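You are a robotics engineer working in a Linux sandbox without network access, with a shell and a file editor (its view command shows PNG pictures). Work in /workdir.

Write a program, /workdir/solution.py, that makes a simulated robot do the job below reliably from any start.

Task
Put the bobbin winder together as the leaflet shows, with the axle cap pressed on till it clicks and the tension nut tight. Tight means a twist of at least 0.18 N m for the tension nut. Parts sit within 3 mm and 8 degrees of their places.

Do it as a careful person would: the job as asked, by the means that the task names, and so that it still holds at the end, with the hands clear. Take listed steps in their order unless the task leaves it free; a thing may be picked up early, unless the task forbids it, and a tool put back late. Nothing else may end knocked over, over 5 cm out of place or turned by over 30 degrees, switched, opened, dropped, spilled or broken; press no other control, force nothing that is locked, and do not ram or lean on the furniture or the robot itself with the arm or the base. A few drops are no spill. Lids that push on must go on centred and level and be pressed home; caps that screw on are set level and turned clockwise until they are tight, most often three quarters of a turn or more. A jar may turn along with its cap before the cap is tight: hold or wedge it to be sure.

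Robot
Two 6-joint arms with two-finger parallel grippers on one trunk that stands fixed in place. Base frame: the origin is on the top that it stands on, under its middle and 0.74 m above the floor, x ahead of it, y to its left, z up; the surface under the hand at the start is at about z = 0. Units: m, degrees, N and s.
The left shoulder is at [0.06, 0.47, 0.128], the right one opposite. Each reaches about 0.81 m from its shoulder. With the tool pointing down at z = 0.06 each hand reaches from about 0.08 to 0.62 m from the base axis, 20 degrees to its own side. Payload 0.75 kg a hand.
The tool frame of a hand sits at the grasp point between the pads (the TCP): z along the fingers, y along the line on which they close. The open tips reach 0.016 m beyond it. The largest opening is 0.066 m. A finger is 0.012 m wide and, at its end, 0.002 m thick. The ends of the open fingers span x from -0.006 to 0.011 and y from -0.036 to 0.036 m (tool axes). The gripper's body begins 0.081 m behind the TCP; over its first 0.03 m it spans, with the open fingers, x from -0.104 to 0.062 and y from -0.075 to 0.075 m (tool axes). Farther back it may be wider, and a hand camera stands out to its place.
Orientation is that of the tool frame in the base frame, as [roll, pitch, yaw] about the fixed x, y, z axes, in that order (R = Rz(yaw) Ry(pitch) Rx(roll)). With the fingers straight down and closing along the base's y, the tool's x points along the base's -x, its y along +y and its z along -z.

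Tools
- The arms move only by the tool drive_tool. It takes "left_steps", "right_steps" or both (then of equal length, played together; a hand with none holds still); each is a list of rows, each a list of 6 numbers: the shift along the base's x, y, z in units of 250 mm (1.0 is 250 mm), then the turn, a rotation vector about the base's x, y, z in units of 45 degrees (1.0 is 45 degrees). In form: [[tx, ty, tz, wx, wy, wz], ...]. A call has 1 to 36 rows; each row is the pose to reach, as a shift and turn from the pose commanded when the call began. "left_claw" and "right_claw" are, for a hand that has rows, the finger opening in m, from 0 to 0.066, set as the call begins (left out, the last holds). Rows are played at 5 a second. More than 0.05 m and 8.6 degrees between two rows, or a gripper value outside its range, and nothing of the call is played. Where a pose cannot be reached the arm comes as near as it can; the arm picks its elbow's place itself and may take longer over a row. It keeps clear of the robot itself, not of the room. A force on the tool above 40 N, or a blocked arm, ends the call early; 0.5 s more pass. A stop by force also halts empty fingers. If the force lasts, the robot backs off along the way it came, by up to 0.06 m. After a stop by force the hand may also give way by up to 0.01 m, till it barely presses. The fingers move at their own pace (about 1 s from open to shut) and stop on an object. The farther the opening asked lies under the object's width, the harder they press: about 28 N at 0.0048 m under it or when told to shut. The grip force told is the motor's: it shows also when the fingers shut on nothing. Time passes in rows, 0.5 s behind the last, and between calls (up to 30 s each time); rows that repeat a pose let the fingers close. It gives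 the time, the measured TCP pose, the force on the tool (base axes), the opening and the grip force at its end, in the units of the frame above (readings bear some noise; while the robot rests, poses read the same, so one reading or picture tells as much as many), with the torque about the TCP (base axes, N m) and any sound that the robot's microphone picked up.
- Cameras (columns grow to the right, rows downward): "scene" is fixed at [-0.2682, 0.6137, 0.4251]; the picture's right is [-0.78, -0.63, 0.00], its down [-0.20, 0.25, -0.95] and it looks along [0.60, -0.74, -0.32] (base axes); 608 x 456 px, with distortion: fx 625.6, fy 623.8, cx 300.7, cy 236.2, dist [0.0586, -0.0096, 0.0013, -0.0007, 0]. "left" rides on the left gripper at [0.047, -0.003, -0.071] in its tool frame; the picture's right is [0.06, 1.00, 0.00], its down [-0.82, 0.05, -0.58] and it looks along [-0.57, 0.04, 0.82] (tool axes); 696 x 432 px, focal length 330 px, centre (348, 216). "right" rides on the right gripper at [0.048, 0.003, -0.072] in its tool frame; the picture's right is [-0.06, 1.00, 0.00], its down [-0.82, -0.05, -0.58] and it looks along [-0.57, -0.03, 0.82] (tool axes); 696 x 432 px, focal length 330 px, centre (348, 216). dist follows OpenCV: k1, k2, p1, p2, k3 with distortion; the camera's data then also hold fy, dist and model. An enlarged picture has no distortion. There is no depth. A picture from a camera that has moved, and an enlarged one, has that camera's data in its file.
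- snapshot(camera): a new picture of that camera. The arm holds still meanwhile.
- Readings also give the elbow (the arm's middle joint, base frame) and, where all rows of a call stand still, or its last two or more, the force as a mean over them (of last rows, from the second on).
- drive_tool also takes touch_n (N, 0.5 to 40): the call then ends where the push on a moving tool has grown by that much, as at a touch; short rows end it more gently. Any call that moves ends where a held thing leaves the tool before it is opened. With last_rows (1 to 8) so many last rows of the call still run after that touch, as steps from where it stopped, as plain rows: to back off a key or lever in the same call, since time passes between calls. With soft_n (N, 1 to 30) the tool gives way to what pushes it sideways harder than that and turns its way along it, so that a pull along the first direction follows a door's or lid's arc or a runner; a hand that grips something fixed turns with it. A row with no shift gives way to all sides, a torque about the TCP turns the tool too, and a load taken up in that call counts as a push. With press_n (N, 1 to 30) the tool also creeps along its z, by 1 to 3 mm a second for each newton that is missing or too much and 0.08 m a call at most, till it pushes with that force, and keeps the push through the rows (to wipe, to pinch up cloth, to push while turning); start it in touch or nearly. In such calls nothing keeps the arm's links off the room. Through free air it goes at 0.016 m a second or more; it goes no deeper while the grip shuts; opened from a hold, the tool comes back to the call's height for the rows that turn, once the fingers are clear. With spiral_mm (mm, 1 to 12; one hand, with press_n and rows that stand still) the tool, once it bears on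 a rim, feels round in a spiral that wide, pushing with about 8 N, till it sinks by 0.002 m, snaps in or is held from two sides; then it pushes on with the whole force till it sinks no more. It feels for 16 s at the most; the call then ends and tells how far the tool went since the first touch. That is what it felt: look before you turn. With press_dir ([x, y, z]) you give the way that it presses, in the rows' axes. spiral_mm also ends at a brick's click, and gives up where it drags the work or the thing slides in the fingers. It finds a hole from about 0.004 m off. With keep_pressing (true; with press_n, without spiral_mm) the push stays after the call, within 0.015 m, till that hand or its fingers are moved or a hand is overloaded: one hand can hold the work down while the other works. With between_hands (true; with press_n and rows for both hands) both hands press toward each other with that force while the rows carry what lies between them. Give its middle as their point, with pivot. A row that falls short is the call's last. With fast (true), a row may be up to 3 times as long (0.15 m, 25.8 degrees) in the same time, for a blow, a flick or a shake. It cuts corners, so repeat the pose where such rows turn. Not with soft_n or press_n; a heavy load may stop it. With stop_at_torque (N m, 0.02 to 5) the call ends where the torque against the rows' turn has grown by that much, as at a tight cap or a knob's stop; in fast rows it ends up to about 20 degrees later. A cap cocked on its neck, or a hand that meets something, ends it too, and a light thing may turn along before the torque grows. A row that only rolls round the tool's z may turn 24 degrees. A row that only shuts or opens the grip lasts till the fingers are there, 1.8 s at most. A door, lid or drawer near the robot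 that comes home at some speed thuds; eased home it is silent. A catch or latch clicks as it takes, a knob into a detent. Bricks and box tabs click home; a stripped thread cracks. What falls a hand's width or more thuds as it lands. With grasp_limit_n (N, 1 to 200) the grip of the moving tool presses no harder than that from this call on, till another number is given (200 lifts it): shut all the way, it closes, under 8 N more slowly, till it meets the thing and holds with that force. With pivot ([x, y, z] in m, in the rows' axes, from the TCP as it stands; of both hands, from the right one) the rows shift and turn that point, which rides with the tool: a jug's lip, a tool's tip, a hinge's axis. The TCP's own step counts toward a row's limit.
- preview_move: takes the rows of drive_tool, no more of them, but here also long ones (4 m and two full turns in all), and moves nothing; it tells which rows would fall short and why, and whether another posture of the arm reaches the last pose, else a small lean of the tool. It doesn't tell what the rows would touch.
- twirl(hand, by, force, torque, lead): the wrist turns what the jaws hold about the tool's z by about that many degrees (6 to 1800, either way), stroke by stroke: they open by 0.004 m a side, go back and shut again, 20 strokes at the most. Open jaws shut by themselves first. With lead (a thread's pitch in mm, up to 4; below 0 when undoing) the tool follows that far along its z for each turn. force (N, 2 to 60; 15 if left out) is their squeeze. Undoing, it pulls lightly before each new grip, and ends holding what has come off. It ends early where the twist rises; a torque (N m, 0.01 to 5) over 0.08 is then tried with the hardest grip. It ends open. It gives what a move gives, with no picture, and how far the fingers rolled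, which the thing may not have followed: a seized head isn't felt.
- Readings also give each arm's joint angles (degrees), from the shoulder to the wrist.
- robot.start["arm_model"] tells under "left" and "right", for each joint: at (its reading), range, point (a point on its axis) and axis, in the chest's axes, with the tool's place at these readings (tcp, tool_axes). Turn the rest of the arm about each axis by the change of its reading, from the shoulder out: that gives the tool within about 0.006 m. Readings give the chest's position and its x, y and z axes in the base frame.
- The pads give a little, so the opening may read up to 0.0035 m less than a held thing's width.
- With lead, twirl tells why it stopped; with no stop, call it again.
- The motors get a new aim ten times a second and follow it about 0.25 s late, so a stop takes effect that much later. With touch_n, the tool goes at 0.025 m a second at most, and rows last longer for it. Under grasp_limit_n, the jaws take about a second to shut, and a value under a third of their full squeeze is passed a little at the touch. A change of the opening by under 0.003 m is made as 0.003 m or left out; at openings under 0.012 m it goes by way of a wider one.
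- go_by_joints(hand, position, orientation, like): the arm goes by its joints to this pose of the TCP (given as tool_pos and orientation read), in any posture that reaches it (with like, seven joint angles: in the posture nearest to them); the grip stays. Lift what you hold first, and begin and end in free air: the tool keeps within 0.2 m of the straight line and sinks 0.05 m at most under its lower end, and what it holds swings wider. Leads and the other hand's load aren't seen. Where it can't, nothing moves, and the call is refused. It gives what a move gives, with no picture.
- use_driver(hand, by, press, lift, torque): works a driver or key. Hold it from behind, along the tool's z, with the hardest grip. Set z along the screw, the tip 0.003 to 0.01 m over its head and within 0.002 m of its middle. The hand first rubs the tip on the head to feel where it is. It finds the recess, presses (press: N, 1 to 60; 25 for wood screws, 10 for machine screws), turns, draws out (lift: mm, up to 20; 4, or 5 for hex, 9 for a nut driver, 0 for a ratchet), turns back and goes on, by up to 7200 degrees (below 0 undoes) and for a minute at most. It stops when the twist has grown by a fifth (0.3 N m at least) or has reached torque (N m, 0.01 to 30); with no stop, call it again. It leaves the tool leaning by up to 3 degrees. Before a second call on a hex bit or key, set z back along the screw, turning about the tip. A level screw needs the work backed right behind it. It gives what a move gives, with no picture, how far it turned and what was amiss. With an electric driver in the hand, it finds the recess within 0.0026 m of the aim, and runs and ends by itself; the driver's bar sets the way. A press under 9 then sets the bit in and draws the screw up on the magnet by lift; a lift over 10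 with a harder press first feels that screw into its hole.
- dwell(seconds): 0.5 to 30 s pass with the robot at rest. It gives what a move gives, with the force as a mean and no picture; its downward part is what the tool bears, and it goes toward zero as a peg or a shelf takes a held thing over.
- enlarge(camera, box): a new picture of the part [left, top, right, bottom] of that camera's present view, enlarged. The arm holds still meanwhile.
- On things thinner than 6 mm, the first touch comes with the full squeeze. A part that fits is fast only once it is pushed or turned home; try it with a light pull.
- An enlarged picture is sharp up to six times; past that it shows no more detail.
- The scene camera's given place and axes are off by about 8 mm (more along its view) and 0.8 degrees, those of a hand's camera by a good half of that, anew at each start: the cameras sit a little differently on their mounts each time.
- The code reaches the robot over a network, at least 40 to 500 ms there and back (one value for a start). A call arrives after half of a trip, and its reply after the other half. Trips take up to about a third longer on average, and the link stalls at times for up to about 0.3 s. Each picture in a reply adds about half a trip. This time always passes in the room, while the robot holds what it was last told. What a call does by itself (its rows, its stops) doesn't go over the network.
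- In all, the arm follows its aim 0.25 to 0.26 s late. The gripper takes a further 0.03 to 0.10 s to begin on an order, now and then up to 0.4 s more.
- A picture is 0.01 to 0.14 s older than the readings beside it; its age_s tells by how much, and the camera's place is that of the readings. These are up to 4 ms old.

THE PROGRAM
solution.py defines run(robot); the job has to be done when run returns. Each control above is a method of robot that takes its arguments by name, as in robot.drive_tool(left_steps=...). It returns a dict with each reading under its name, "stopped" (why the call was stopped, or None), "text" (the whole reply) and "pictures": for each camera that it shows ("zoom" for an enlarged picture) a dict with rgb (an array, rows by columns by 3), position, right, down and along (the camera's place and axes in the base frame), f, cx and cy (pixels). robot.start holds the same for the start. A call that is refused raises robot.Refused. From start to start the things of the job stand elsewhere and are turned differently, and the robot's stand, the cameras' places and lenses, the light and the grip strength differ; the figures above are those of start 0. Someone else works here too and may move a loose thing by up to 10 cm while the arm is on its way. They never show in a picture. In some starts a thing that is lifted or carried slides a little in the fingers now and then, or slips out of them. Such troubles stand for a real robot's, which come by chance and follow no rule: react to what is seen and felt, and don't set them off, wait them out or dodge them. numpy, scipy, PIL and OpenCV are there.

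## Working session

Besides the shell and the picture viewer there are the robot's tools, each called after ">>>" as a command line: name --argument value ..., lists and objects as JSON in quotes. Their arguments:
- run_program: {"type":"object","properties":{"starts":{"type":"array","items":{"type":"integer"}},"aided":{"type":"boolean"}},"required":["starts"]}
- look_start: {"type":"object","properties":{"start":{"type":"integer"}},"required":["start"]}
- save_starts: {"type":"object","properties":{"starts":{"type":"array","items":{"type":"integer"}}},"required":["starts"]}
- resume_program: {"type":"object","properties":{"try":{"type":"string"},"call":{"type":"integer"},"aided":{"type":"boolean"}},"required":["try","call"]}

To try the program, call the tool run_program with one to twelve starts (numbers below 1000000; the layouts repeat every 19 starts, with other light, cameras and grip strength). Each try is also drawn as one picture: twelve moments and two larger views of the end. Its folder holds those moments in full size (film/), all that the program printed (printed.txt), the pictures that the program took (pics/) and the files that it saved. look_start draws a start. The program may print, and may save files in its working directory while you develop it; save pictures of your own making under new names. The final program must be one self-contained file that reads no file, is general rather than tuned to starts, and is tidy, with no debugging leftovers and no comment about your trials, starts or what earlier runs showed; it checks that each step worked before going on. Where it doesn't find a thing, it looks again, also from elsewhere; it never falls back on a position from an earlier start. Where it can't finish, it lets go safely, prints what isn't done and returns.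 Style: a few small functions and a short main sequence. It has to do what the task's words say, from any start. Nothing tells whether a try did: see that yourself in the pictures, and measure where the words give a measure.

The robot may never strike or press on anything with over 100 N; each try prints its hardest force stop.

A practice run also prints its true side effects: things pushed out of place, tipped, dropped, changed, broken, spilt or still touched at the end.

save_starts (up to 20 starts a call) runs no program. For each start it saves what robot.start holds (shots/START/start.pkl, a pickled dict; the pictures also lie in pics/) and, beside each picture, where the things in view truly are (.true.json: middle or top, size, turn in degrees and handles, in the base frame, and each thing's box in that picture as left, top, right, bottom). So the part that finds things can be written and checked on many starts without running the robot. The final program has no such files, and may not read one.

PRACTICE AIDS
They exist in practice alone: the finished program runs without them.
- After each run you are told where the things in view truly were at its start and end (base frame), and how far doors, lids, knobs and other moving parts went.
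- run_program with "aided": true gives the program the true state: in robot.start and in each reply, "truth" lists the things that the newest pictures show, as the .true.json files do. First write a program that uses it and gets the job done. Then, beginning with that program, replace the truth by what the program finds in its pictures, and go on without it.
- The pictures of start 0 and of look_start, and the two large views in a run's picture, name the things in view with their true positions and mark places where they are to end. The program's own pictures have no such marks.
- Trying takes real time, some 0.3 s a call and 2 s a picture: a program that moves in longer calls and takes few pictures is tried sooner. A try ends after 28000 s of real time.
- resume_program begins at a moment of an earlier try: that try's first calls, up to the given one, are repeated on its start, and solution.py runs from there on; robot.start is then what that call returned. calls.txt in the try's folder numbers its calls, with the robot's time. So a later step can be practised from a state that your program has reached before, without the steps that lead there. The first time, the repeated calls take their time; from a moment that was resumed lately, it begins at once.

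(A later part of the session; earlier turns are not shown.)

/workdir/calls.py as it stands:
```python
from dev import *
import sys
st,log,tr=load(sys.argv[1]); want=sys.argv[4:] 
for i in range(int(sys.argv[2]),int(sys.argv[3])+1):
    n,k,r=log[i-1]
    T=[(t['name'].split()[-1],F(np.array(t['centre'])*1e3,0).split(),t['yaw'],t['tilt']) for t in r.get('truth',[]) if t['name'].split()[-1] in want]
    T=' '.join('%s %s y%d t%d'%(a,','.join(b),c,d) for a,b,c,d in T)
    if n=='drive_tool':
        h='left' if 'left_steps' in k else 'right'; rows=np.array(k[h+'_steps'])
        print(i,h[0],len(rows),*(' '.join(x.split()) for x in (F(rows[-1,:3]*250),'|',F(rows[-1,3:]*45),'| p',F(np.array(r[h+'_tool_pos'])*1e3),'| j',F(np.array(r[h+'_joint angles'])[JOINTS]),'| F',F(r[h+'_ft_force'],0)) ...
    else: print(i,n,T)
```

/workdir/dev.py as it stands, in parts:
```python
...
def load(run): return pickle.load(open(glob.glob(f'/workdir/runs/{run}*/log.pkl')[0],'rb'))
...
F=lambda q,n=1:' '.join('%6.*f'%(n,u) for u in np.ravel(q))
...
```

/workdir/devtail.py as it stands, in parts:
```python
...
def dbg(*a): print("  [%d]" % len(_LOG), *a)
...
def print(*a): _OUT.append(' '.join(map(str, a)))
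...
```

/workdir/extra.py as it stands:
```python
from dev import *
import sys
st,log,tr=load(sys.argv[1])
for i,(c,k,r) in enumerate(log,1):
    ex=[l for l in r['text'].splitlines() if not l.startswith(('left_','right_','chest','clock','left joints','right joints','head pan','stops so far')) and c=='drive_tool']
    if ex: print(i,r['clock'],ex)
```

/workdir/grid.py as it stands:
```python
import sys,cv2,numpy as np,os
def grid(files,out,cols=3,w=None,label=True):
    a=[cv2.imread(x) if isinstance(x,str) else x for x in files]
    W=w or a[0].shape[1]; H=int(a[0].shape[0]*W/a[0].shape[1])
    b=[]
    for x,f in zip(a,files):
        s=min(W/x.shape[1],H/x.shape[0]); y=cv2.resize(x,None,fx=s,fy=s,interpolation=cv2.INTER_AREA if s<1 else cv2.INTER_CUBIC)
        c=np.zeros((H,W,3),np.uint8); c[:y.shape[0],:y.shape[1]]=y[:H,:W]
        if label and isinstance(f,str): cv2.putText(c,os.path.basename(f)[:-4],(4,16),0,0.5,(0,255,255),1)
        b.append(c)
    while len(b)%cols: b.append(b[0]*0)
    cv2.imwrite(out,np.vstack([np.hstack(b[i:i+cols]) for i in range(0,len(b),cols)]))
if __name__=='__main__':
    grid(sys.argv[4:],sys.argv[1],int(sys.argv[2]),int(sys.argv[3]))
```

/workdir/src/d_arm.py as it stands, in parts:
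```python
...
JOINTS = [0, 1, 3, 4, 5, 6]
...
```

>>> run_program --starts '[38,39,40,41,42,43,44,45,46,47,49,52]' --aided true

```text
start 38: the program ran to its end; ended at 697 s after 441 calls; force stops 0; side effects: none; picture: runs/030_start38/film.png
truly, at the start (base frame, m): winder base middle [0.233, -0.012, 0.042], turned 132.0 degrees; crank wheel middle [0.364, -0.224, 0.027], turned -129.0 degrees; tyred spindle middle [0.268, -0.295, 0.027], turned 55.0 degrees; brass bobbin middle [0.219, -0.2, 0.02], turned -89.0 degrees; tension disc middle [0.28, 0.221, 0.016], turned -89.0 degrees; tension disc middle [0.281, 0.151, 0.016], turned -89.0 degrees; spool felt middle [0.355, 0.223, 0.017], turned -89.0 degrees; thread spool middle [0.401, 0.021, 0.034], turned -130.0 degrees; axle cap middle [0.128, -0.238, 0.014], turned 19.0 degrees; tension nut middle [0.388, 0.303, 0.008], turned 83.0 degrees; bobbin winder board middle [0.285, -0.029, 0.009], turned -89.0 degrees; bobbin winder leaflet middle [0.578, -0.042, 0.133], turned -88.0 degrees; blue toddler t-shirt middle [0.339, -0.506, 0.032], its own corners (two of the hem, then the upper outer ends) [[0.418, -0.502, 0.001], [0.346, -0.51, 0.001], [0.29, -0.408, 0.001], [0.394, -0.583, 0.001]], the middle of its top edge [0.255, -0.483, 0.005], 20% lying open
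truly, at the end (base frame, m): winder base middle [0.232, -0.014, 0.042], turned 131.0 degrees; crank wheel middle [0.199, 0.026, 0.051], turned 129.0 degrees; tyred spindle middle [0.236, -0.018, 0.051], turned 85.0 degrees; brass bobbin middle [0.236, -0.018, 0.062], turned -147.0 degrees; tension disc middle [0.298, -0.04, 0.05], turned -174.0 degrees; tension disc middle [0.298, -0.04, 0.046], turned -164.0 degrees; spool felt middle [0.26, -0.094, 0.029], turned 28.0 degrees; thread spool middle [0.259, -0.094, 0.059], turned -127.0 degrees; axle cap middle [0.199, 0.026, 0.07], turned -50.0 degrees; tension nut middle [0.297, -0.039, 0.059], turned -69.0 degrees; blue toddler t-shirt middle [0.339, -0.506, 0.032], its own corners (two of the hem, then the upper outer ends) [[0.418, -0.502, 0.001], [0.346, -0.51, 0.001], [0.29, -0.408, 0.001], [0.394, -0.583, 0.001]], the middle of its top edge [0.255, -0.483, 0.005], 20% lying open; bobbin winder board middle [0.285, -0.028, 0.009], turned -89.0 degrees
DONE

start 39: the program ran to its end; ended at 551 s after 312 calls; force stops 0; side effects: none; picture: runs/030_start39/film.png
truly, at the start (base frame, m): winder base middle [0.242, -0.022, 0.042], turned -90.0 degrees; crank wheel middle [0.359, -0.246, 0.027], turned 90.0 degrees; tyred spindle middle [0.145, -0.077, 0.027], turned 100.0 degrees; brass bobbin middle [0.172, -0.192, 0.02], turned -90.0 degrees; tension disc middle [0.242, 0.228, 0.016], turned -90.0 degrees; tension disc middle [0.242, 0.158, 0.016], turned -90.0 degrees; spool felt middle [0.317, 0.228, 0.017], turned -90.0 degrees; thread spool middle [0.347, -0.081, 0.034], turned 79.0 degrees; tension nut middle [0.062, 0.077, 0.008], turned -168.0 degrees; bobbin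 winder leaflet middle [0.524, -0.022, 0.133], turned -89.0 degrees; bobbin winder board middle [0.242, -0.022, 0.009], turned -90.0 degrees
truly, at the end (base frame, m): winder base middle [0.242, -0.022, 0.042], turned -90.0 degrees; crank wheel middle [0.242, -0.074, 0.051], turned -87.0 degrees; tyred spindle middle [0.242, -0.016, 0.051], turned 105.0 degrees; brass bobbin middle [0.241, -0.016, 0.062], turned -111.0 degrees; tension disc middle [0.209, 0.04, 0.05], turned -102.0 degrees; tension disc middle [0.21, 0.041, 0.046], turned -97.0 degrees; spool felt middle [0.274, 0.057, 0.029], turned 163.0 degrees; thread spool middle [0.274, 0.056, 0.059], turned -46.0 degrees; axle cap middle [-0.034, -0.127, 0.008], turned 44.0 degrees; tension nut middle [0.064, 0.074, 0.011], turned -157.0 degrees; blue toddler t-shirt middle [0.289, -0.506, 0.032], its own corners (two of the hem, then the upper outer ends) [[0.368, -0.502, 0.001], [0.296, -0.51, 0.001], [0.24, -0.408, 0.001], [0.344, -0.583, 0.001]], the middle of its top edge [0.205, -0.483, 0.005], 20% lying open; bobbin winder board middle [0.242, -0.022, 0.009], turned -90.0 degrees; bobbin winder leaflet middle [0.524, -0.022, 0.133], turned -89.0 degrees
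the axle cap is not where it was; trying again
no hand can take the axle cap; trying again
no hand can take the axle cap; trying again
no hand can take the axle cap; trying again
no hand can take the axle cap; trying again
no hand can take the axle cap; trying again
FAILED axle cap Trouble('the axle cap is not in its place')
the left arm was stopped: stopped in row 6 (left hand): the held thing left the tool; the commanded pose is now the measured one; trying again
FAILED tension nut KeyError('tension nut')
DONE

start 40: the program ran to its end; ended at 726 s after 452 calls; force stops 0; side effects: none; picture: runs/030_start40/film.png
truly, at the start (base frame, m): winder base middle [0.283, -0.104, 0.042], turned -179.0 degrees; crank wheel middle [0.287, -0.232, 0.027], turned -90.0 degrees; tyred spindle middle [0.136, -0.029, 0.027], turned 124.0 degrees; brass bobbin middle [0.172, -0.192, 0.02], turned -90.0 degrees; tension disc middle [0.242, 0.228, 0.016], turned -90.0 degrees; tension disc middle [0.242, 0.158, 0.016], turned -90.0 degrees; spool felt middle [0.317, 0.228, 0.017], turned -90.0 degrees; thread spool middle [0.329, 0.084, 0.034], turned 60.0 degrees; axle cap middle [0.107, -0.347, 0.008], turned 93.0 degrees; tension nut middle [0.112, 0.108, 0.014], turned -122.0 degrees; bobbin winder leaflet middle [0.523, 0.038, 0.133], turned -91.0 degrees; bobbin winder board middle [0.242, -0.022, 0.009], turned -90.0 degrees; blue toddler t-shirt middle [0.289, -0.506, 0.032], its own corners (two of the hem, then the upper outer ends) [[0.368, -0.502, 0.001], [0.296, -0.51, 0.001], [0.24, -0.408, 0.001], [0.344, -0.583, 0.001]], the middle of its top edge [0.205, -0.483, 0.005], 20% lying open
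truly, at the end (base frame, m): winder base middle [0.283, -0.104, 0.042], turned -180.0 degrees; crank wheel middle [0.231, -0.104, 0.051], turned -174.0 degrees; tyred spindle middle [0.289, -0.104, 0.051], turned 32.0 degrees; brass bobbin middle [0.289, -0.104, 0.062], turned -81.0 degrees; tension disc middle [0.345, -0.072, 0.05], turned 114.0 degrees; tension disc middle [0.345, -0.071, 0.046], turned 114.0 degrees; spool felt middle [0.361, -0.136, 0.029], turned -95.0 degrees; thread spool middle [0.362, -0.135, 0.059], turned 31.0 degrees; axle cap middle [0.231, -0.105, 0.07], turned 75.0 degrees; tension nut middle [0.345, -0.072, 0.059], turned 5.0 degrees; blue toddler t-shirt middle [0.289, -0.506, 0.032], its own corners (two of the hem, then the upper outer ends) [[0.368, -0.502, 0.001], [0.296, -0.51, 0.001], [0.24, -0.408, 0.001], [0.344, -0.583, 0.001]], the middle of its top edge [0.205, -0.483, 0.005], 20% lying open; bobbin winder board middle [0.242, -0.021, 0.009], turned -90.0 degrees; bobbin winder leaflet middle [0.523, 0.038, 0.133], turned -91.0 degrees
the crank wheel is not where it was; trying again
the left hand does not get to its place; trying again
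the left hand does not get to its place; trying again
DONE

start 41: the program ran to its end; ended at 751 s after 382 calls; force stops 0; side effects: none; picture: runs/030_start41/film.png
truly, at the start (base frame, m): winder base middle [0.292, -0.022, 0.042], turned -90.0 degrees; crank wheel middle [0.372, -0.238, 0.027], turned -110.0 degrees; tyred spindle middle [0.183, -0.088, 0.027], turned -105.0 degrees; brass bobbin middle [0.222, -0.192, 0.02], turned -90.0 degrees; tension disc middle [0.292, 0.228, 0.016], turned -90.0 degrees; tension disc middle [0.292, 0.158, 0.016], turned -90.0 degrees; spool felt middle [0.367, 0.228, 0.017], turned -90.0 degrees; thread spool middle [0.426, 0.203, 0.034], turned 70.0 degrees; axle cap middle [0.197, -0.011, 0.014], turned -30.0 degrees; tension nut middle [0.153, 0.124, 0.014], turned -60.0 degrees; bobbin winder board middle [0.292, -0.022, 0.009], turned -90.0 degrees; bobbin winder leaflet middle [0.577, -0.017, 0.133], turned -92.0 degrees
truly, at the end (base frame, m): winder base middle [0.293, -0.021, 0.042], turned -91.0 degrees; crank wheel middle [0.292, -0.073, 0.051], turned -92.0 degrees; tyred spindle middle [0.293, -0.015, 0.051], turned -151.0 degrees; brass bobbin middle [0.293, -0.015, 0.062], turned -74.0 degrees; tension disc middle [0.262, 0.041, 0.05], turned -104.0 degrees; tension disc middle [0.262, 0.042, 0.046], turned -94.0 degrees; spool felt middle [0.326, 0.057, 0.029], turned -179.0 degrees; thread spool middle [0.326, 0.057, 0.059], turned 29.0 degrees; axle cap middle [0.292, -0.073, 0.069], turned 74.0 degrees; tension nut middle [0.262, 0.042, 0.059], turned 163.0 degrees; blue toddler t-shirt middle [0.339, -0.506, 0.032], its own corners (two of the hem, then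 the upper outer ends) [[0.418, -0.501, 0.001], [0.346, -0.51, 0.001], [0.29, -0.408, 0.001], [0.394, -0.583, 0.001]], the middle of its top edge [0.255, -0.483, 0.005], 20% lying open; bobbin winder board middle [0.292, -0.022, 0.009], turned -90.0 degrees
the tension nut does not come tight; trying again
DONE

start 42: the program ran to its end; ended at 709 s after 397 calls; force stops 0; side effects: none; picture: runs/030_start42/film.png
truly, at the start (base frame, m): winder base middle [0.242, 0.028, 0.042], turned -90.0 degrees; crank wheel middle [0.279, -0.167, 0.027], turned 150.0 degrees; tyred spindle middle [0.109, 0.071, 0.027], turned 68.0 degrees; brass bobbin middle [0.172, -0.142, 0.02], turned -90.0 degrees; tension disc middle [0.242, 0.278, 0.016], turned -90.0 degrees; tension disc middle [0.242, 0.208, 0.016], turned -90.0 degrees; spool felt middle [0.317, 0.278, 0.017], turned -90.0 degrees; thread spool middle [0.39, 0.038, 0.034], turned 95.0 degrees; axle cap middle [0.07, -0.305, 0.008], turned 125.0 degrees; tension nut middle [0.194, 0.308, 0.014], turned 177.0 degrees; bobbin winder board middle [0.242, 0.028, 0.009], turned -90.0 degrees; bobbin winder leaflet middle [0.528, 0.091, 0.133], turned -90.0 degrees
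truly, at the end (base frame, m): winder base middle [0.242, 0.03, 0.042], turned -90.0 degrees; crank wheel middle [0.242, -0.023, 0.051], turned -88.0 degrees; tyred spindle middle [0.242, 0.036, 0.051], turned 45.0 degrees; brass bobbin middle [0.242, 0.036, 0.062], turned -69.0 degrees; tension disc middle [0.21, 0.092, 0.05], turned -88.0 degrees; tension disc middle [0.211, 0.092, 0.046], turned -96.0 degrees; spool felt middle [0.274, 0.108, 0.029], turned -179.0 degrees; thread spool middle [0.274, 0.107, 0.059], turned 135.0 degrees; axle cap middle [0.242, -0.022, 0.069], turned -15.0 degrees; tension nut middle [0.21, 0.092, 0.059], turned 155.0 degrees; blue toddler t-shirt middle [0.289, -0.456, 0.032], its own corners (two of the hem, then the upper outer ends) [[0.368, -0.452, 0.001], [0.296, -0.46, 0.001], [0.24, -0.358, 0.001], [0.344, -0.533, 0.001]], the middle of its top edge [0.205, -0.433, 0.005], 20% lying open; bobbin winder leaflet middle [0.528, 0.091, 0.133], turned -90.0 degrees; bobbin winder board middle [0.242, 0.028, 0.009], turned -90.0 degrees
DONE

start 43: the program ran to its end; ended at 620 s after 358 calls; force stops 0; side effects: none; picture: runs/030_start43/film.png
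truly, at the start (base frame, m): winder base middle [0.297, -0.107, 0.042], turned 177.0 degrees; crank wheel middle [0.361, -0.259, 0.027], turned 8.0 degrees; tyred spindle middle [0.141, -0.158, 0.027], turned 177.0 degrees; brass bobbin middle [0.222, -0.242, 0.02], turned -90.0 degrees; tension disc middle [0.292, 0.178, 0.016], turned -90.0 degrees; tension disc middle [0.292, 0.108, 0.016], turned -90.0 degrees; spool felt middle [0.367, 0.178, 0.017], turned -90.0 degrees; thread spool middle [0.394, 0.01, 0.034], turned 177.0 degrees; axle cap middle [0.09, -0.223, 0.008], turned -30.0 degrees; tension nut middle [0.227, 0.263, 0.008], turned -161.0 degrees; bobbin winder board middle [0.292, -0.072, 0.009], turned -90.0 degrees; bobbin winder leaflet middle [0.578, -0.079, 0.133], turned -90.0 degrees
truly, at the end (base frame, m): winder base middle [0.298, -0.107, 0.042], turned 176.0 degrees; crank wheel middle [0.246, -0.103, 0.051], turned 178.0 degrees; tyred spindle middle [0.304, -0.107, 0.051], turned 56.0 degrees; brass bobbin middle [0.304, -0.107, 0.062], turned -80.0 degrees; tension disc middle [0.362, -0.079, 0.05], turned 111.0 degrees; tension disc middle [0.362, -0.079, 0.046], turned 131.0 degrees; spool felt middle [0.374, -0.144, 0.029], turned -66.0 degrees; thread spool middle [0.374, -0.144, 0.059], turned -169.0 degrees; axle cap middle [0.246, -0.103, 0.069], turned -3.0 degrees; tension nut middle [0.362, -0.079, 0.059], turned 41.0 degrees; blue toddler t-shirt middle [0.339, -0.556, 0.032], its own corners (two of the hem, then the upper outer ends) [[0.418, -0.552, 0.001], [0.346, -0.56, 0.001], [0.29, -0.458, 0.001], [0.394, -0.633, 0.001]], the middle of its top edge [0.255, -0.533, 0.005], 20% lying open; bobbin winder board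 middle [0.292, -0.071, 0.009], turned -90.0 degrees; bobbin winder leaflet middle [0.578, -0.079, 0.133], turned -90.0 degrees; binding roll middle [0.212, 0.725, 0.019], turned -90.0 degrees
DONE

start 44: the program ran to its end; ended at 675 s after 393 calls; force stops 1, the hardest at 49 N; side effects: none; picture: runs/030_start44/film.png
truly, at the start (base frame, m): winder base middle [0.243, -0.056, 0.042], turned -90.0 degrees; crank wheel middle [0.275, -0.272, 0.027], turned -112.0 degrees; tyred spindle middle [0.118, -0.183, 0.027], turned -38.0 degrees; brass bobbin middle [0.173, -0.226, 0.02], turned -90.0 degrees; tension disc middle [0.243, 0.194, 0.016], turned -90.0 degrees; tension disc middle [0.243, 0.124, 0.016], turned -90.0 degrees; spool felt middle [0.318, 0.194, 0.017], turned -90.0 degrees; thread spool middle [0.366, -0.009, 0.034], turned 92.0 degrees; axle cap middle [0.112, -0.317, 0.014], turned 5.0 degrees; tension nut middle [0.386, 0.234, 0.014], turned -49.0 degrees; bobbin winder board middle [0.243, -0.056, 0.009], turned -90.0 degrees; bobbin winder leaflet middle [0.532, -0.004, 0.133], turned -89.0 degrees; blue toddler t-shirt middle [0.289, -0.556, 0.032], its own corners (two of the hem, then the upper outer ends) [[0.368, -0.552, 0.001], [0.296, -0.56, 0.001], [0.24, -0.458, 0.001], [0.344, -0.633, 0.001]], the middle of its top edge [0.205, -0.533, 0.005], 20% lying open
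truly, at the end (base frame, m): winder base middle [0.243, -0.056, 0.042], turned -90.0 degrees; crank wheel middle [0.243, -0.108, 0.051], turned -91.0 degrees; tyred spindle middle [0.243, -0.049, 0.051], turned -48.0 degrees; brass bobbin middle [0.243, -0.049, 0.062], turned -84.0 degrees; tension disc middle [0.211, 0.006, 0.05], turned -82.0 degrees; tension disc middle [0.212, 0.007, 0.046], turned -82.0 degrees; spool felt middle [0.275, 0.023, 0.029], turned -180.0 degrees; thread spool middle [0.275, 0.023, 0.059], turned 46.0 degrees; axle cap middle [0.243, -0.108, 0.07], turned 45.0 degrees; tension nut middle [0.211, 0.006, 0.059], turned 76.0 degrees; blue toddler t-shirt middle [0.289, -0.556, 0.032], its own corners (two of the hem, then the upper outer ends) [[0.368, -0.552, 0.001], [0.296, -0.56, 0.001], [0.24, -0.458, 0.001], [0.344, -0.633, 0.001]], the middle of its top edge [0.205, -0.533, 0.005], 20% lying open; bobbin winder board middle [0.244, -0.056, 0.009], turned -90.0 degrees
DONE

start 45: the program ran to its end; ended at 931 s after 490 calls; force stops 1, the hardest at 43 N; side effects: none; picture: runs/030_start45/film.png
truly, at the start (base frame, m): winder base middle [0.292, -0.072, 0.042], turned -90.0 degrees; crank wheel middle [0.363, -0.283, 0.027], turned 46.0 degrees; tyred spindle middle [0.077, -0.25, 0.021], turned -156.0 degrees; brass bobbin middle [0.222, -0.242, 0.02], turned -90.0 degrees; tension disc middle [0.292, 0.178, 0.016], turned -90.0 degrees; tension disc middle [0.292, 0.108, 0.016], turned -90.0 degrees; spool felt middle [0.367, 0.178, 0.017], turned -90.0 degrees; thread spool middle [0.416, -0.091, 0.034], turned 83.0 degrees; axle cap middle [0.183, -0.094, 0.014], turned 99.0 degrees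; tension nut middle [0.447, -0.048, 0.014], turned -3.0 degrees; bobbin winder board middle [0.292, -0.072, 0.009], turned -90.0 degrees; bobbin winder leaflet middle [0.579, -0.072, 0.133], turned -89.0 degrees
truly, at the end (base frame, m): winder base middle [0.308, -0.053, 0.042], turned -98.0 degrees; crank wheel middle [0.3, -0.105, 0.051], turned -97.0 degrees; tyred spindle middle [0.309, -0.047, 0.051], turned -170.0 degrees; brass bobbin middle [0.309, -0.047, 0.062], turned -92.0 degrees; tension disc middle [0.285, 0.012, 0.05], turned -135.0 degrees; tension disc middle [0.285, 0.013, 0.046], turned 56.0 degrees; spool felt middle [0.351, 0.019, 0.029], turned 173.0 degrees; thread spool middle [0.35, 0.02, 0.059], turned 170.0 degrees; axle cap middle [0.301, -0.105, 0.07], turned 171.0 degrees; tension nut middle [0.285, 0.013, 0.059], turned -22.0 degrees; blue toddler t-shirt middle [0.339, -0.556, 0.032], its own corners (two of the hem, then the upper outer ends) [[0.418, -0.551, 0.001], [0.346, -0.56, 0.001], [0.29, -0.458, 0.001], [0.394, -0.633, 0.001]], the middle of its top edge [0.255, -0.533, 0.005], 20% lying open; bobbin winder board middle [0.293, -0.073, 0.009], turned -90.0 degrees; bobbin winder leaflet middle [0.579, -0.072, 0.133], turned -89.0 degrees
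the crank wheel is not where it was; trying again
the tension nut does not come tight; trying again
the tension nut does not come tight; trying again
the tension nut does not come tight; trying again
the tension nut does not come tight; trying again
the tension nut does not come tight; trying again
the tension nut does not come tight; trying again
FAILED tension nut Trouble('the tension nut is not in its place')
DONE

start 46: the program ran to its end; ended at 407 s after 268 calls; force stops 0; side effects: none; picture: runs/030_start46/film.png
truly, at the start (base frame, m): winder base middle [0.213, 0.019, 0.042], turned 180.0 degrees; crank wheel middle [0.341, -0.159, 0.027], turned -89.0 degrees; tyred spindle middle [0.089, -0.266, 0.027], turned 151.0 degrees; tension disc middle [0.227, 0.279, 0.016], turned -88.0 degrees; tension disc middle [0.23, 0.209, 0.016], turned -88.0 degrees; spool felt middle [0.302, 0.282, 0.017], turned -88.0 degrees; thread spool middle [0.184, 0.157, 0.034], turned -75.0 degrees; axle cap middle [0.086, -0.201, 0.014], turned -171.0 degrees; tension nut middle [0.399, 0.274, 0.011], turned -22.0 degrees; bobbin winder leaflet middle [0.522, 0.028, 0.133], turned -90.0 degrees; bobbin winder board middle [0.236, 0.029, 0.009], turned -88.0 degrees; blue toddler t-shirt middle [0.289, -0.456, 0.032], its own corners (two of the hem, then the upper outer ends) [[0.368, -0.452, 0.001], [0.296, -0.46, 0.001], [0.24, -0.358, 0.001], [0.344, -0.533, 0.001]], the middle of its top edge [0.205, -0.433, 0.005], 20% lying open
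truly, at the end (base frame, m): winder base middle [0.213, 0.019, 0.042], turned 180.0 degrees; crank wheel middle [0.161, 0.019, 0.051], turned 178.0 degrees; tyred spindle middle [0.219, 0.019, 0.051], turned 45.0 degrees; brass bobbin middle [0.219, 0.019, 0.062], turned -177.0 degrees; tension disc middle [0.275, 0.051, 0.05], turned -169.0 degrees; tension disc middle [0.275, 0.051, 0.046], turned -120.0 degrees; spool felt middle [0.291, -0.013, 0.029], turned -119.0 degrees; thread spool middle [0.291, -0.013, 0.059], turned -75.0 degrees; axle cap middle [0.162, 0.019, 0.07], turned -163.0 degrees; tension nut middle [0.399, 0.274, 0.011], turned -22.0 degrees; blue toddler t-shirt middle [0.289, -0.456, 0.032], its own corners (two of the hem, then the upper outer ends) [[0.368, -0.452, 0.001], [0.296, -0.46, 0.001], [0.24, -0.358, 0.001], [0.344, -0.533, 0.001]], the middle of its top edge [0.205, -0.433, 0.005], 20% lying open; bobbin winder board middle [0.236, 0.03, 0.009], turned -88.0 degrees; bobbin winder leaflet middle [0.522, 0.028, 0.133], turned -90.0 degrees
the right arm was stopped: stopped in row 14 (right hand): the arm was blocked (upper arm on something outside); the commanded pose is now the measure
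no hand can take the tension nut; trying again
no hand can take the tension nut; trying again
no hand can take the tension nut; trying again
no hand can take the tension nut; trying again
no hand can take the tension nut; trying again
no hand can take the tension nut; trying again
FAILED tension nut Trouble('the tension nut is not in its place')
DONE

start 47: the program ran to its end; ended at 710 s after 405 calls; force stops 0; side effects: none; picture: runs/030_start47/film.png
truly, at the start (base frame, m): winder base middle [0.256, 0.064, 0.042], turned 18.0 degrees; crank wheel middle [0.339, -0.189, 0.027], turned -70.0 degrees; tyred spindle middle [0.089, -0.017, 0.027], turned 143.0 degrees; brass bobbin middle [0.168, -0.151, 0.02], turned -89.0 degrees; tension disc middle [0.234, 0.27, 0.016], turned -89.0 degrees; tension disc middle [0.234, 0.2, 0.016], turned -89.0 degrees; spool felt middle [0.309, 0.271, 0.017], turned -89.0 degrees; thread spool middle [0.309, -0.091, 0.034], turned -68.0 degrees; axle cap middle [0.098, -0.147, 0.014], turned -129.0 degrees; tension nut middle [0.162, 0.292, 0.014], turned 15.0 degrees; bobbin winder board middle [0.236, 0.02, 0.009], turned -89.0 degrees; bobbin winder leaflet middle [0.535, 0.115, 0.133], turned -90.0 degrees
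truly, at the end (base frame, m): winder base middle [0.257, 0.063, 0.042], turned 18.0 degrees; crank wheel middle [0.306, 0.079, 0.051], turned 31.0 degrees; tyred spindle middle [0.251, 0.061, 0.051], turned 120.0 degrees; brass bobbin middle [0.251, 0.061, 0.062], turned 158.0 degrees; tension disc middle [0.207, 0.014, 0.05], turned -43.0 degrees; tension disc middle [0.207, 0.014, 0.046], turned -109.0 degrees; spool felt middle [0.173, 0.07, 0.029], turned -88.0 degrees; thread spool middle [0.172, 0.069, 0.059], turned -163.0 degrees; axle cap middle [0.306, 0.079, 0.069], turned 108.0 degrees; tension nut middle [0.207, 0.014, 0.059], turned 64.0 degrees; blue toddler t-shirt middle [0.289, -0.456, 0.032], its own corners (two of the hem, then the upper outer ends) [[0.368, -0.452, 0.001], [0.296, -0.46, 0.001], [0.24, -0.358, 0.001], [0.344, -0.533, 0.001]], the middle of its top edge [0.205, -0.433, 0.005], 20% lying open; bobbin winder leaflet middle [0.535, 0.115, 0.133], turned -90.0 degrees; bobbin winder board middle [0.237, 0.019, 0.009], turned -89.0 degrees
the thread spool is not where it was; trying again
DONE

start 49: the program ran to its end; ended at 632 s after 394 calls; force stops 0; side effects: none; picture: runs/030_start49/film.png
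truly, at the start (base frame, m): winder base middle [0.242, 0.028, 0.042], turned -90.0 degrees; crank wheel middle [0.342, -0.187, 0.027], turned -56.0 degrees; brass bobbin middle [0.172, -0.142, 0.02], turned -90.0 degrees; tension disc middle [0.242, 0.278, 0.016], turned -90.0 degrees; tension disc middle [0.242, 0.208, 0.016], turned -90.0 degrees; spool felt middle [0.317, 0.278, 0.017], turned -90.0 degrees; thread spool middle [0.356, 0.106, 0.034], turned -110.0 degrees; tension nut middle [0.266, 0.352, 0.008], turned 102.0 degrees; bobbin winder leaflet middle [0.526, 0.051, 0.133], turned -91.0 degrees; bobbin winder board middle [0.242, 0.028, 0.009], turned -90.0 degrees; blue toddler t-shirt middle [0.289, -0.456, 0.032], its own corners (two of the hem, then the upper outer ends) [[0.368, -0.452, 0.001], [0.296, -0.46, 0.001], [0.24, -0.358, 0.001], [0.344, -0.533, 0.001]], the middle of its top edge [0.205, -0.433, 0.005], 20% lying open
truly, at the end (base frame, m): winder base middle [0.242, 0.029, 0.042], turned -91.0 degrees; crank wheel middle [0.242, -0.023, 0.051], turned -93.0 degrees; tyred spindle middle [0.242, 0.036, 0.051], turned 103.0 degrees; brass bobbin middle [0.242, 0.036, 0.062], turned -95.0 degrees; tension disc middle [0.211, 0.092, 0.05], turned -145.0 degrees; tension disc middle [0.211, 0.092, 0.046], turned -145.0 degrees; spool felt middle [0.275, 0.107, 0.029], turned -22.0 degrees; thread spool middle [0.275, 0.107, 0.059], turned -137.0 degrees; axle cap middle [0.242, -0.023, 0.069], turned -16.0 degrees; tension nut middle [0.211, 0.092, 0.059], turned 174.0 degrees; blue toddler t-shirt middle [0.289, -0.456, 0.032], its own corners (two of the hem, then the upper outer ends) [[0.368, -0.452, 0.001], [0.296, -0.46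, 0.001], [0.24, -0.358, 0.001], [0.344, -0.533, 0.001]], the middle of its top edge [0.205, -0.433, 0.005], 20% lying open; bobbin winder leaflet middle [0.526, 0.051, 0.133], turned -91.0 degrees; bobbin winder board middle [0.242, 0.028, 0.009], turned -90.0 degrees
the axle cap is not where it was; trying again
DONE

start 52: the program ran to its end; ended at 703 s after 412 calls; force stops 0; side effects: none; picture: runs/030_start52/film.png
truly, at the start (base frame, m): winder base middle [0.415, 0.042, 0.042], turned 83.0 degrees; crank wheel middle [0.412, -0.183, 0.027], turned -131.0 degrees; tyred spindle middle [0.161, -0.105, 0.021], turned 116.0 degrees; brass bobbin middle [0.272, -0.142, 0.02], turned -90.0 degrees; tension disc middle [0.342, 0.278, 0.016], turned -90.0 degrees; tension disc middle [0.342, 0.208, 0.016], turned -90.0 degrees; spool felt middle [0.417, 0.278, 0.017], turned -90.0 degrees; thread spool middle [0.298, 0.135, 0.034], turned -21.0 degrees; axle cap middle [0.25, -0.016, 0.014], turned -143.0 degrees; tension nut middle [0.243, 0.097, 0.014], turned -53.0 degrees; bobbin winder board middle [0.342, 0.028, 0.009], turned -90.0 degrees; bobbin winder leaflet middle [0.622, 0.028, 0.133], turned -90.0 degrees; blue toddler t-shirt middle [0.389, -0.456, 0.032], its own corners (two of the hem, then the upper outer ends) [[0.468, -0.451, 0.001], [0.396, -0.46, 0.001], [0.34, -0.358, 0.001], [0.444, -0.533, 0.001]], the middle of its top edge [0.305, -0.433, 0.005], 20% lying open
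truly, at the end (base frame, m): winder base middle [0.416, 0.043, 0.042], turned 83.0 degrees; crank wheel middle [0.423, 0.094, 0.051], turned 68.0 degrees; tyred spindle middle [0.415, 0.037, 0.051], turned -82.0 degrees; brass bobbin middle [0.416, 0.037, 0.062], turned 43.0 degrees; tension disc middle [0.44, -0.023, 0.05], turned 157.0 degrees; tension disc middle [0.44, -0.023, 0.046], turned 54.0 degrees; spool felt middle [0.374, -0.03, 0.029], turned 101.0 degrees; thread spool middle [0.374, -0.03, 0.059], turned 130.0 degrees; axle cap middle [0.423, 0.095, 0.069], turned -157.0 degrees; tension nut middle [0.44, -0.022, 0.059], turned -90.0 degrees; blue toddler t-shirt middle [0.389, -0.456, 0.032], its own corners (two of the hem, then the upper outer ends) [[0.468, -0.451, 0.001], [0.396, -0.46, 0.001], [0.34, -0.358, 0.001], [0.444, -0.533, 0.001]], the middle of its top edge [0.305, -0.433, 0.005], 20% lying open; bobbin winder board middle [0.343, 0.029, 0.009], turned -90.0 degrees
DONE
```

```bash
cd /workdir
for s in 38 39 40 41 42 43 44 45 46 47 49 52; do echo "== $s"; grep -E "press" runs/030_start$s/dbg.txt | awk '{printf "%s/%s/%s%s ", $3,$6,$9,$10}'; echo; python3 extra.py 030_start$s | cut -c1-170 | grep -v "torque grew" | head -8; done
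```

```text
== 38
5/2.3/2.7]None 11/2.4/12.6]None 17/2.3/20.5]None 23/2.4/25.3]None 29/2.4/31.3]None 
117 164.9 ['heard: snap']
== 39

178 327.4 ['stopped in row 6 (left hand): the held thing left the tool; the commanded pose is now the measured one']
== 40
5/2.6/16.7]None 11/2.5/23.0]None 17/2.6/27.7]None 23/2.6/37.6]None 29/2.8/7.2]None 
131 191.5 ['heard: snap']
364 613.4 ["left hand out of reach, approached as far as the arm can: row 1 (row 1: the arm can't take that pose from this posture; short by 0.0 m and 3.0 degrees)"]
== 41
5/0.4/10.8]None 11/-0.4/15.0]snap 
120 204.0 ['heard: snap']
== 42
5/0.5/11.9]snap 
153 244.1 ['heard: snap']
== 43
5/-0.9/12.4]snap 
120 175.6 ['heard: snap']
== 44
5/0.8/14.4]None 11/0.7/20.9]None 17/0.8/27.7]None 23/0.7/36.9]None 29/1.4/-0.3]None 
115 164.8 ['heard: snap']
130 187.4 ['stopped in row 10 (right hand): the force on the tool passed its limit at 49 N (the readings are from after the stop); the commanded pose is now the measured 
== 45
5/0.9/11.6]None 11/0.8/19.5]None 17/0.8/29.9]None 23/0.8/36.0]None 29/1.2/-0.7]None 
132 230.4 ['heard: snap']
148 256.1 ['stopped in row 10 (right hand): the force on the tool passed its limit at 43 N (the readings are from after the stop); the commanded pose is now the measured 
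311 605.8 ['stopped in row 21 (right hand): the held thing left the tool; the commanded pose is now the measured one']
== 46
5/1.6/14.1]None 11/1.5/17.6]None 17/1.4/22.6]None 23/1.4/25.9]None 29/1.4/27.3]None 
33 65.3 ['the right upper arm leant on something, up to 42 N', 'hardest press of base, trunk or arm so far: 41 N', 'stopped in row 14 (right hand): the arm was blocked (u
34 66.4 ['hardest press of base, trunk or arm so far: 41 N']
35 67.8 ['the right upper arm leant on something, up to 14 N', 'hardest press of base, trunk or arm so far: 41 N']
37 69.8 ['hardest press of base, trunk or arm so far: 41 N']
39 70.9 ['hardest press of base, trunk or arm so far: 41 N']
40 72.2 ['hardest press of base, trunk or arm so far: 41 N']
41 74.0 ['hardest press of base, trunk or arm so far: 41 N']
43 79.7 ['hardest press of base, trunk or arm so far: 41 N']
== 47
5/1.2/12.0]snap 
133 211.2 ['heard: snap']
== 49
5/0.4/12.1]snap 
157 220.9 ['heard: snap']
== 52
5/-0.5/12.6]snap 
134 200.5 ['heard: snap']
```

```bash
cd /workdir; python3 - <<'E'
from dev import *
st,log,tr=load('030_start46')
for i in range(30,44):
    n,k,r=log[i-1]
    if n=='drive_tool': print(i,'right_steps' in k,F(np.array(r['right_tool_pos'])*1e3,0),'|',F(np.array(r['right_joint angles'])[JOINTS],0),'| elbow',F(np.array(r['right_elbow'])*1e3,0),'leant' in r['text'])
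# closest elbow in all runs without touching
for d in sorted(glob.glob('runs/030*')):
    st,log,tr=pickle.load(open(d+'/log.pkl','rb'))
    by=[t['centre'][1] for c in log[:31] for t in c[2].get('truth',[]) if t['name']=='bobbin winder board'][0]
    e=[c[2]['right_elbow'] for c in log if 'right_elbow' in c[2]]; el=[c[2]['left_elbow'] for c in log if 'left_elbow' in c[2]]
    print(d[-2:],by,min(e,key=lambda p:p[1]),max(el,key=lambda p:p[1]), min(e,key=lambda p:p[0]))
E
grep -E "PLAN" runs/030_start46/dbg.txt | head -3; grep -E "stroke|twist|end|STROKE|TROUBLE" runs/030_start41/dbg.txt | cut -c1-100 | sed -n '10,48p'
```

```text
30 True    200     11    176 |     70     34     50      9    100     62 | elbow    133   -265    343 False
32 True    199     12    176 |     70     34     50      9    101     63 | elbow    133   -264    342 False
33 True     93   -265    136 |     70    -21    130     11     79     51 | elbow     42   -520    429 True
34 True     93   -265    138 |     70    -21    130     11     79     51 | elbow     42   -520    429 False
35 True     93   -266     88 |     70    -18    137     12     68     49 | elbow     49   -501    432 True
37 True     94   -267     44 |     70    -11    142     13     58     46 | elbow     60   -469    434 False
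39 True     94   -267     38 |     70    -10    142     13     56     45 | elbow     62   -464    434 False
40 True     94   -267     37 |     70    -10    142     13     56     45 | elbow     62   -464    434 False
41 True     95   -266     67 |     70    -14    139     12     63     47 | elbow     54   -486    433 False
43 True    218     16    136 |     70     24     74      5     72    157 | elbow    121   -302    376 False
38 -0.029 [0.021, -0.4881, 0.4309] [0.0242, 0.488, 0.4309] [0.0191, -0.4879, 0.4311]
39 -0.022 [0.0211, -0.4882, 0.431] [0.0241, 0.4871, 0.4311] [0.0211, -0.4882, 0.431]
40 -0.022 [0.049, -0.4899, 0.4329] [0.0211, 0.4883, 0.431] [0.026, -0.485, 0.432]
41 -0.022 [0.0209, -0.4881, 0.4308] [0.028, 0.4881, 0.4319] [0.0199, -0.488, 0.431]
42 0.028 [0.0199, -0.4881, 0.4311] [0.0351, 0.5011, 0.4311] [0.0199, -0.4881, 0.4311]
43 -0.072 [0.0241, -0.487, 0.431] [0.0209, 0.4882, 0.431] [0.0241, -0.486, 0.4309]
44 -0.056 [0.0249, -0.4871, 0.4307] [0.025, 0.4861, 0.4309] [0.024, -0.4868, 0.4311]
45 -0.072 [0.0508, -0.5019, 0.4317] [0.0182, 0.4899, 0.4301] [0.024, -0.486, 0.4311]
46 0.029 [0.0421, -0.52, 0.429] [0.0229, 0.4881, 0.431] [0.02, -0.4891, 0.4309]
47 0.02 [0.0139, -0.4909, 0.4299] [0.023, 0.4871, 0.431] [0.0139, -0.4909, 0.4299]
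49 0.028 [0.052, -0.493, 0.4329] [0.021, 0.4881, 0.4311] [0.024, -0.486, 0.4311]
52 0.028 [0.0201, -0.489, 0.4309] [0.0238, 0.4882, 0.431] [0.0179, -0.489, 0.43]
  [31] PLAN tyred spindle right 225 12 0.5
  [33] PLAN tyred spindle right 225 12 0.5
  [57] PLAN crank wheel right 165 12 0.7
  [243] stroke 0.3 -1.7 2.0 0.13 24.4
  [245]    end False 0.11 1.2 -1.3 1.3
  [249] stroke 0.5 -0.6 3.2 0.12 24.7
  [251]    end False 0.13 0.4 -0.7 1.8
  [255] stroke 0.2 1.4 -0.9 0.11 24.7
  [257]    end False 0.20 0.3 3.0 -1.1
  [261] stroke 1.6 -1.6 2.8 0.08 24.2
  [262]    end True -0.28 0.3 -1.3 2.8
  [265] stroke 1.8 2.8 -4.1 0.08 28.6
  [268] TROUBLE the tension nut does not come tight
  [271] STROKE left 0 90.0 43
  [283] stroke -0.2 -1.4 0.4 0.16 24.2
  [284]    end True -0.29 -0.4 -1.8 0.4
  [287] stroke -0.2 0.3 -1.5 0.15 24.2
  [288] twist 0.36 24.2
```

```bash
cd /workdir; grep -E "stroke|twist|end|STROKE|TROUBLE|base moved" runs/030_start45/dbg.txt | cut -c1-100 | awk -F'[][]' '$2>225 && $2<345' | head -50; grep -B6 -E "TROUBLE the left" runs/030_start40/dbg.txt | cut -c1-110
```

```text
  [233] base moved 0.1 0.2 0.6 0.36 0.40 0.11 share 0.83 183 sd 0.13 0.19 0.24
  [249] STROKE right 0 225.0 43
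  [253] base moved 0.3 0.4 0.3 -0.05 0.02 -0.08 share 1.00 147 sd 0.19 0.22 0.28
  [259] stroke 1.6 1.9 -3.1 0.11 23.7
  [261]    end False 0.16 -1.1 3.1 -4.3
  [265] stroke 1.8 2.3 -1.2 0.11 24.4
  [267]    end False 0.09 -0.9 3.8 -2.1
  [271] stroke -0.4 0.2 -5.1 0.11 27.8
  [272]    end True -0.28 0.3 -0.2 -4.7
  [275] stroke 0.9 1.5 -0.2 0.13 24.4
  [276] twist 0.05 24.4
  [277] twist -0.00 24.4
  [278] twist 0.03 24.4
  [279] twist 0.02 24.4
  [280] twist 0.02 24.4
  [281] twist 0.05 24.4
  [282] twist 0.01 24.4
  [283] twist 0.01 24.4
  [284] twist 0.02 24.4
  [285] twist 0.07 24.4
  [287]    end False 0.10 -1.4 2.1 -1.2
  [291] stroke 0.2 2.3 -4.7 0.12 25.2
  [293]    end False 0.13 -2.0 0.8 -3.0
  [297] stroke 0.1 1.9 -2.5 0.14 24.8
  [299]    end False 0.10 -1.7 2.2 -2.9
  [303] stroke 0.1 2.3 -2.6 0.10 24.8
  [305]    end False 0.06 -4.0 3.0 -3.5
  [309] stroke -0.7 3.1 -1.5 0.13 24.4
  [311]    end True -0.09 -12.4 8.9 -2.0
  [315] stroke 1.5 0.5 0.0 0.34 0.0
  [318] TROUBLE the tension nut does not come tight
  [321] STROKE right 0 225.0 43
  [325] base moved -0.0 -1.2 -0.6 -0.02 0.00 -1.00 share 0.03 4 sd 3.00 1.35 2.72
  [325] base moved 6.2 11.7 10.7 0.11 -0.04 -8.33 share 0.70 96 sd 11.67 7.51 14.41
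  [334] stroke -1.2 2.4 11.8 0.13 0.0
  [337] TROUBLE the tension nut does not come tight
  [337] STROKE right 0 225.0 43
  [341] base moved 1.0 1.1 1.2 -0.03 0.05 0.01 share 0.71 98 sd 1.64 1.03 2.33
  [345] seated short 1.1 PECKS 1
  [350] measure bobbin moved -0.3 0.5 1.5 tilt 0.4 share 0.84 122
  [350] PLAN spool felt left 45 -34 3.4
  [354] measure spool felt moved 1.2 -0.4 0.3 tilt 0.3 share 0.87 231
  [356] measure spool felt moved 0.9 0.1 -0.1 tilt 0.4 share 0.83 221
the left hand does not get to its place; trying again
  [362] TROUBLE the left hand does not get to its place
  [365] PLAN spool felt left 45 -34 3.4
  [368] measure spool felt moved -0.0 0.9 0.2 tilt 0.3 share 0.85 192
  [370] measure spool felt moved 1.0 0.7 -0.1 tilt 0.4 share 0.82 217
the left hand does not get to its place; trying again
  [376] TROUBLE the left hand does not get to its place
```

```bash
cd /workdir; python3 - <<'E'
from dev import *
st,log,tr=load('030_start45')
for i in list(range(299,316)):
    n,k,r=log[i-1]
    T={t['name'].split()[-1]:t for t in r.get('truth',[])}
    print(i,len(k['right_steps']),F(np.array(r['right_tool_pos'])*1e3),'j6',r['right_joint angles'][6],'T',r['right_wrist_torque'],'g',r['right_finger_gap'],r['right_grasp_force'],'F',r['right_ft_force'],[ (T[x]['centre'],T[x]['yaw']) for x in('nut','base') if x in T])
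E
python3 calls.py 030_start40 357 361 felt | cut -c1-220
```

```text
299 21  260.0   -6.6   70.1 j6 156.5 T [0.18, -0.04, 0.11] g 0.0244 22.9 F [-2.4, -4.9, -2.6] [([0.259, -0.008, 0.061], -166.0), ([0.292, -0.07, 0.042], -90.0)]
300 2  259.6   -6.4   70.0 j6 156.6 T [0.04, -0.08, -0.07] g 0.0385 0.1 F [-1.6, -1.6, -0.9] [([0.259, -0.008, 0.061], -166.0), ([0.292, -0.07, 0.042], -90.0)]
301 22  260.0   -9.7   69.5 j6 -1.3 T [0.09, -0.06, -0.09] g 0.0385 0.0 F [-4.9, -10.4, -1.3] [([0.259, -0.008, 0.061], -166.0), ([0.292, -0.07, 0.042], -90.0)]
302 21  263.5   -6.6   70.5 j6 -158.0 T [0.02, 0.05, -0.1] g 0.0385 0.0 F [3.1, 6.0, 1.6] [([0.259, -0.008, 0.061], -166.0), ([0.292, -0.07, 0.042], -90.0)]
303 2  261.8   -6.5   70.4 j6 -158.2 T [0.06, 0.19, -0.08] g 0.0248 22.9 F [1.8, 3.1, -0.5] [([0.259, -0.009, 0.061], -165.0), ([0.292, -0.07, 0.042], -90.0)]
304 22  258.1  -10.9   69.8 j6 -2.4 T [-0.28, 0.01, 0.15] g 0.0248 23.0 F [2.2, 7.2, -1.8] [([0.258, -0.009, 0.061], 37.0), ([0.291, -0.07, 0.042], -89.0)]
305 21  257.7   -5.8   69.5 j6 156.4 T [0.24, -0.02, 0.07] g 0.0248 23.5 F [-2.9, -7.6, -1.0] [([0.257, -0.009, 0.06], -121.0), ([0.29, -0.07, 0.042], -89.0)]
306 2  257.4   -5.7   69.4 j6 156.5 T [0.06, -0.09, -0.05] g 0.0377 0.0 F [-0.7, -3.1, 0.2] [([0.257, -0.009, 0.06], -121.0), ([0.29, -0.07, 0.042], -89.0)]
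307 22  261.1   -9.8   71.1 j6 -1.7 T [0.07, 0.02, -0.12] g 0.0377 0.0 F [-6.4, -12.3, -1.1] [([0.257, -0.009, 0.06], -121.0), ([0.29, -0.07, 0.042], -89.0)]
308 21  262.1   -8.3   71.3 j6 -158.0 T [-0.03, 0.06, -0.13] g 0.0377 0.1 F [-0.3, -1.7, 0.1] [([0.257, -0.009, 0.06], -121.0), ([0.29, -0.07, 0.042], -89.0)]
309 2  261.0   -5.7   71.5 j6 -158.1 T [0.29, 0.11, -0.11] g 0.0244 22.9 F [0.4, 1.0, 0.5] [([0.257, -0.009, 0.06], -121.0), ([0.29, -0.07, 0.042], -89.0)]
310 22  257.1  -11.7   70.5 j6 -2.0 T [-0.33, 0.1, 0.16] g 0.0244 22.9 F [-3.6, -5.8, 4.1] [([0.257, -0.009, 0.06], 83.0), ([0.29, -0.07, 0.042], -89.0)]
311 21  249.2    0.1   70.9 j6 156.2 T [-0.01, -0.04, -0.09] g 0.0 17.8 F [-0.2, -0.7, 0.3] [([0.253, -0.019, 0.059], -11.0), ([0.288, -0.079, 0.042], -87.0)]
312 2  248.7    0.3   70.9 j6 155.9 T [0.04, -0.05, -0.09] g 0.0381 0.1 F [-1.1, -0.5, 0.7] [([0.253, -0.019, 0.059], -11.0), ([0.288, -0.079, 0.042], -87.0)]
313 22  251.9   -8.9   69.5 j6 0.4 T [0.23, -0.33, -0.44] g 0.0374 0.0 F [-4.8, -2.4, 6.1] [([0.283, -0.002, 0.059], -21.0), ([0.307, -0.068, 0.042], -97.0)]
314 21  296.4  -24.3   73.2 j6 -158.0 T [0.15, 0.01, -0.34] g 0.0352 0.2 F [1.3, -14.8, -0.7] [([0.285, 0.012, 0.059], -22.0), ([0.308, -0.053, 0.042], -98.0)]
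315 2  263.2   -8.4   72.9 j6 -158.8 T [-0.03, -0.04, -0.11] g 0.0 17.7 F [-3.7, -7.4, 0.3] [([0.285, 0.012, 0.059], -22.0), ([0.308, -0.053, 0.042], -98.0)]
357 l 1 6.6 -4.3 -1.8 | -0.5 -0.7 0.5 | p 317.3 232.6 27.9 | j 42.6 -1.4 144.1 8.3 1.9 -10.7 | F -2 4 3 T -0.06 g 0.06 felt 317,229,17 y-90 t0
358 l 7 -0.9 1.5 -1.0 | 21.6 -18.6 -38.8 | p 318.0 217.1 39.8 | j 44.7 -2.0 142.6 -12.8 1.9 -36.2 | F -4 -2 12 T 0.16 g 0.0592 felt 317,229,17 y-90 t0
359 l 9 -3.4 23.0 -15.0 | -17.8 19.3 41.4 | p 319.3 240.0 28.4 | j 41.9 -1.9 144.2 -10.3 3.1 7.2 | F -4 -2 17 T -0.15 g 0.06 felt 318,230,17 y-86 t1
360 l 1 -0.4 -13.6 2.9 | -1.3 -0.3 -1.5 | p 320.7 238.9 27.8 | j 41.8 -1.6 144.2 -8.8 2.3 6.5 | F -10 7 21 T -0.18 g 0.0592 felt 318,230,17 y-81 t0
361 l 1 -2.1 -2.1 -0.5 | 0.1 0.1 -0.5 | p 320.8 237.8 27.8 | j 41.8 -1.4 144.1 -6.7 2.1 4.7 | F -7 8 18 T -0.1 g 0.0592 felt 318,230,17 y-81 t0
```

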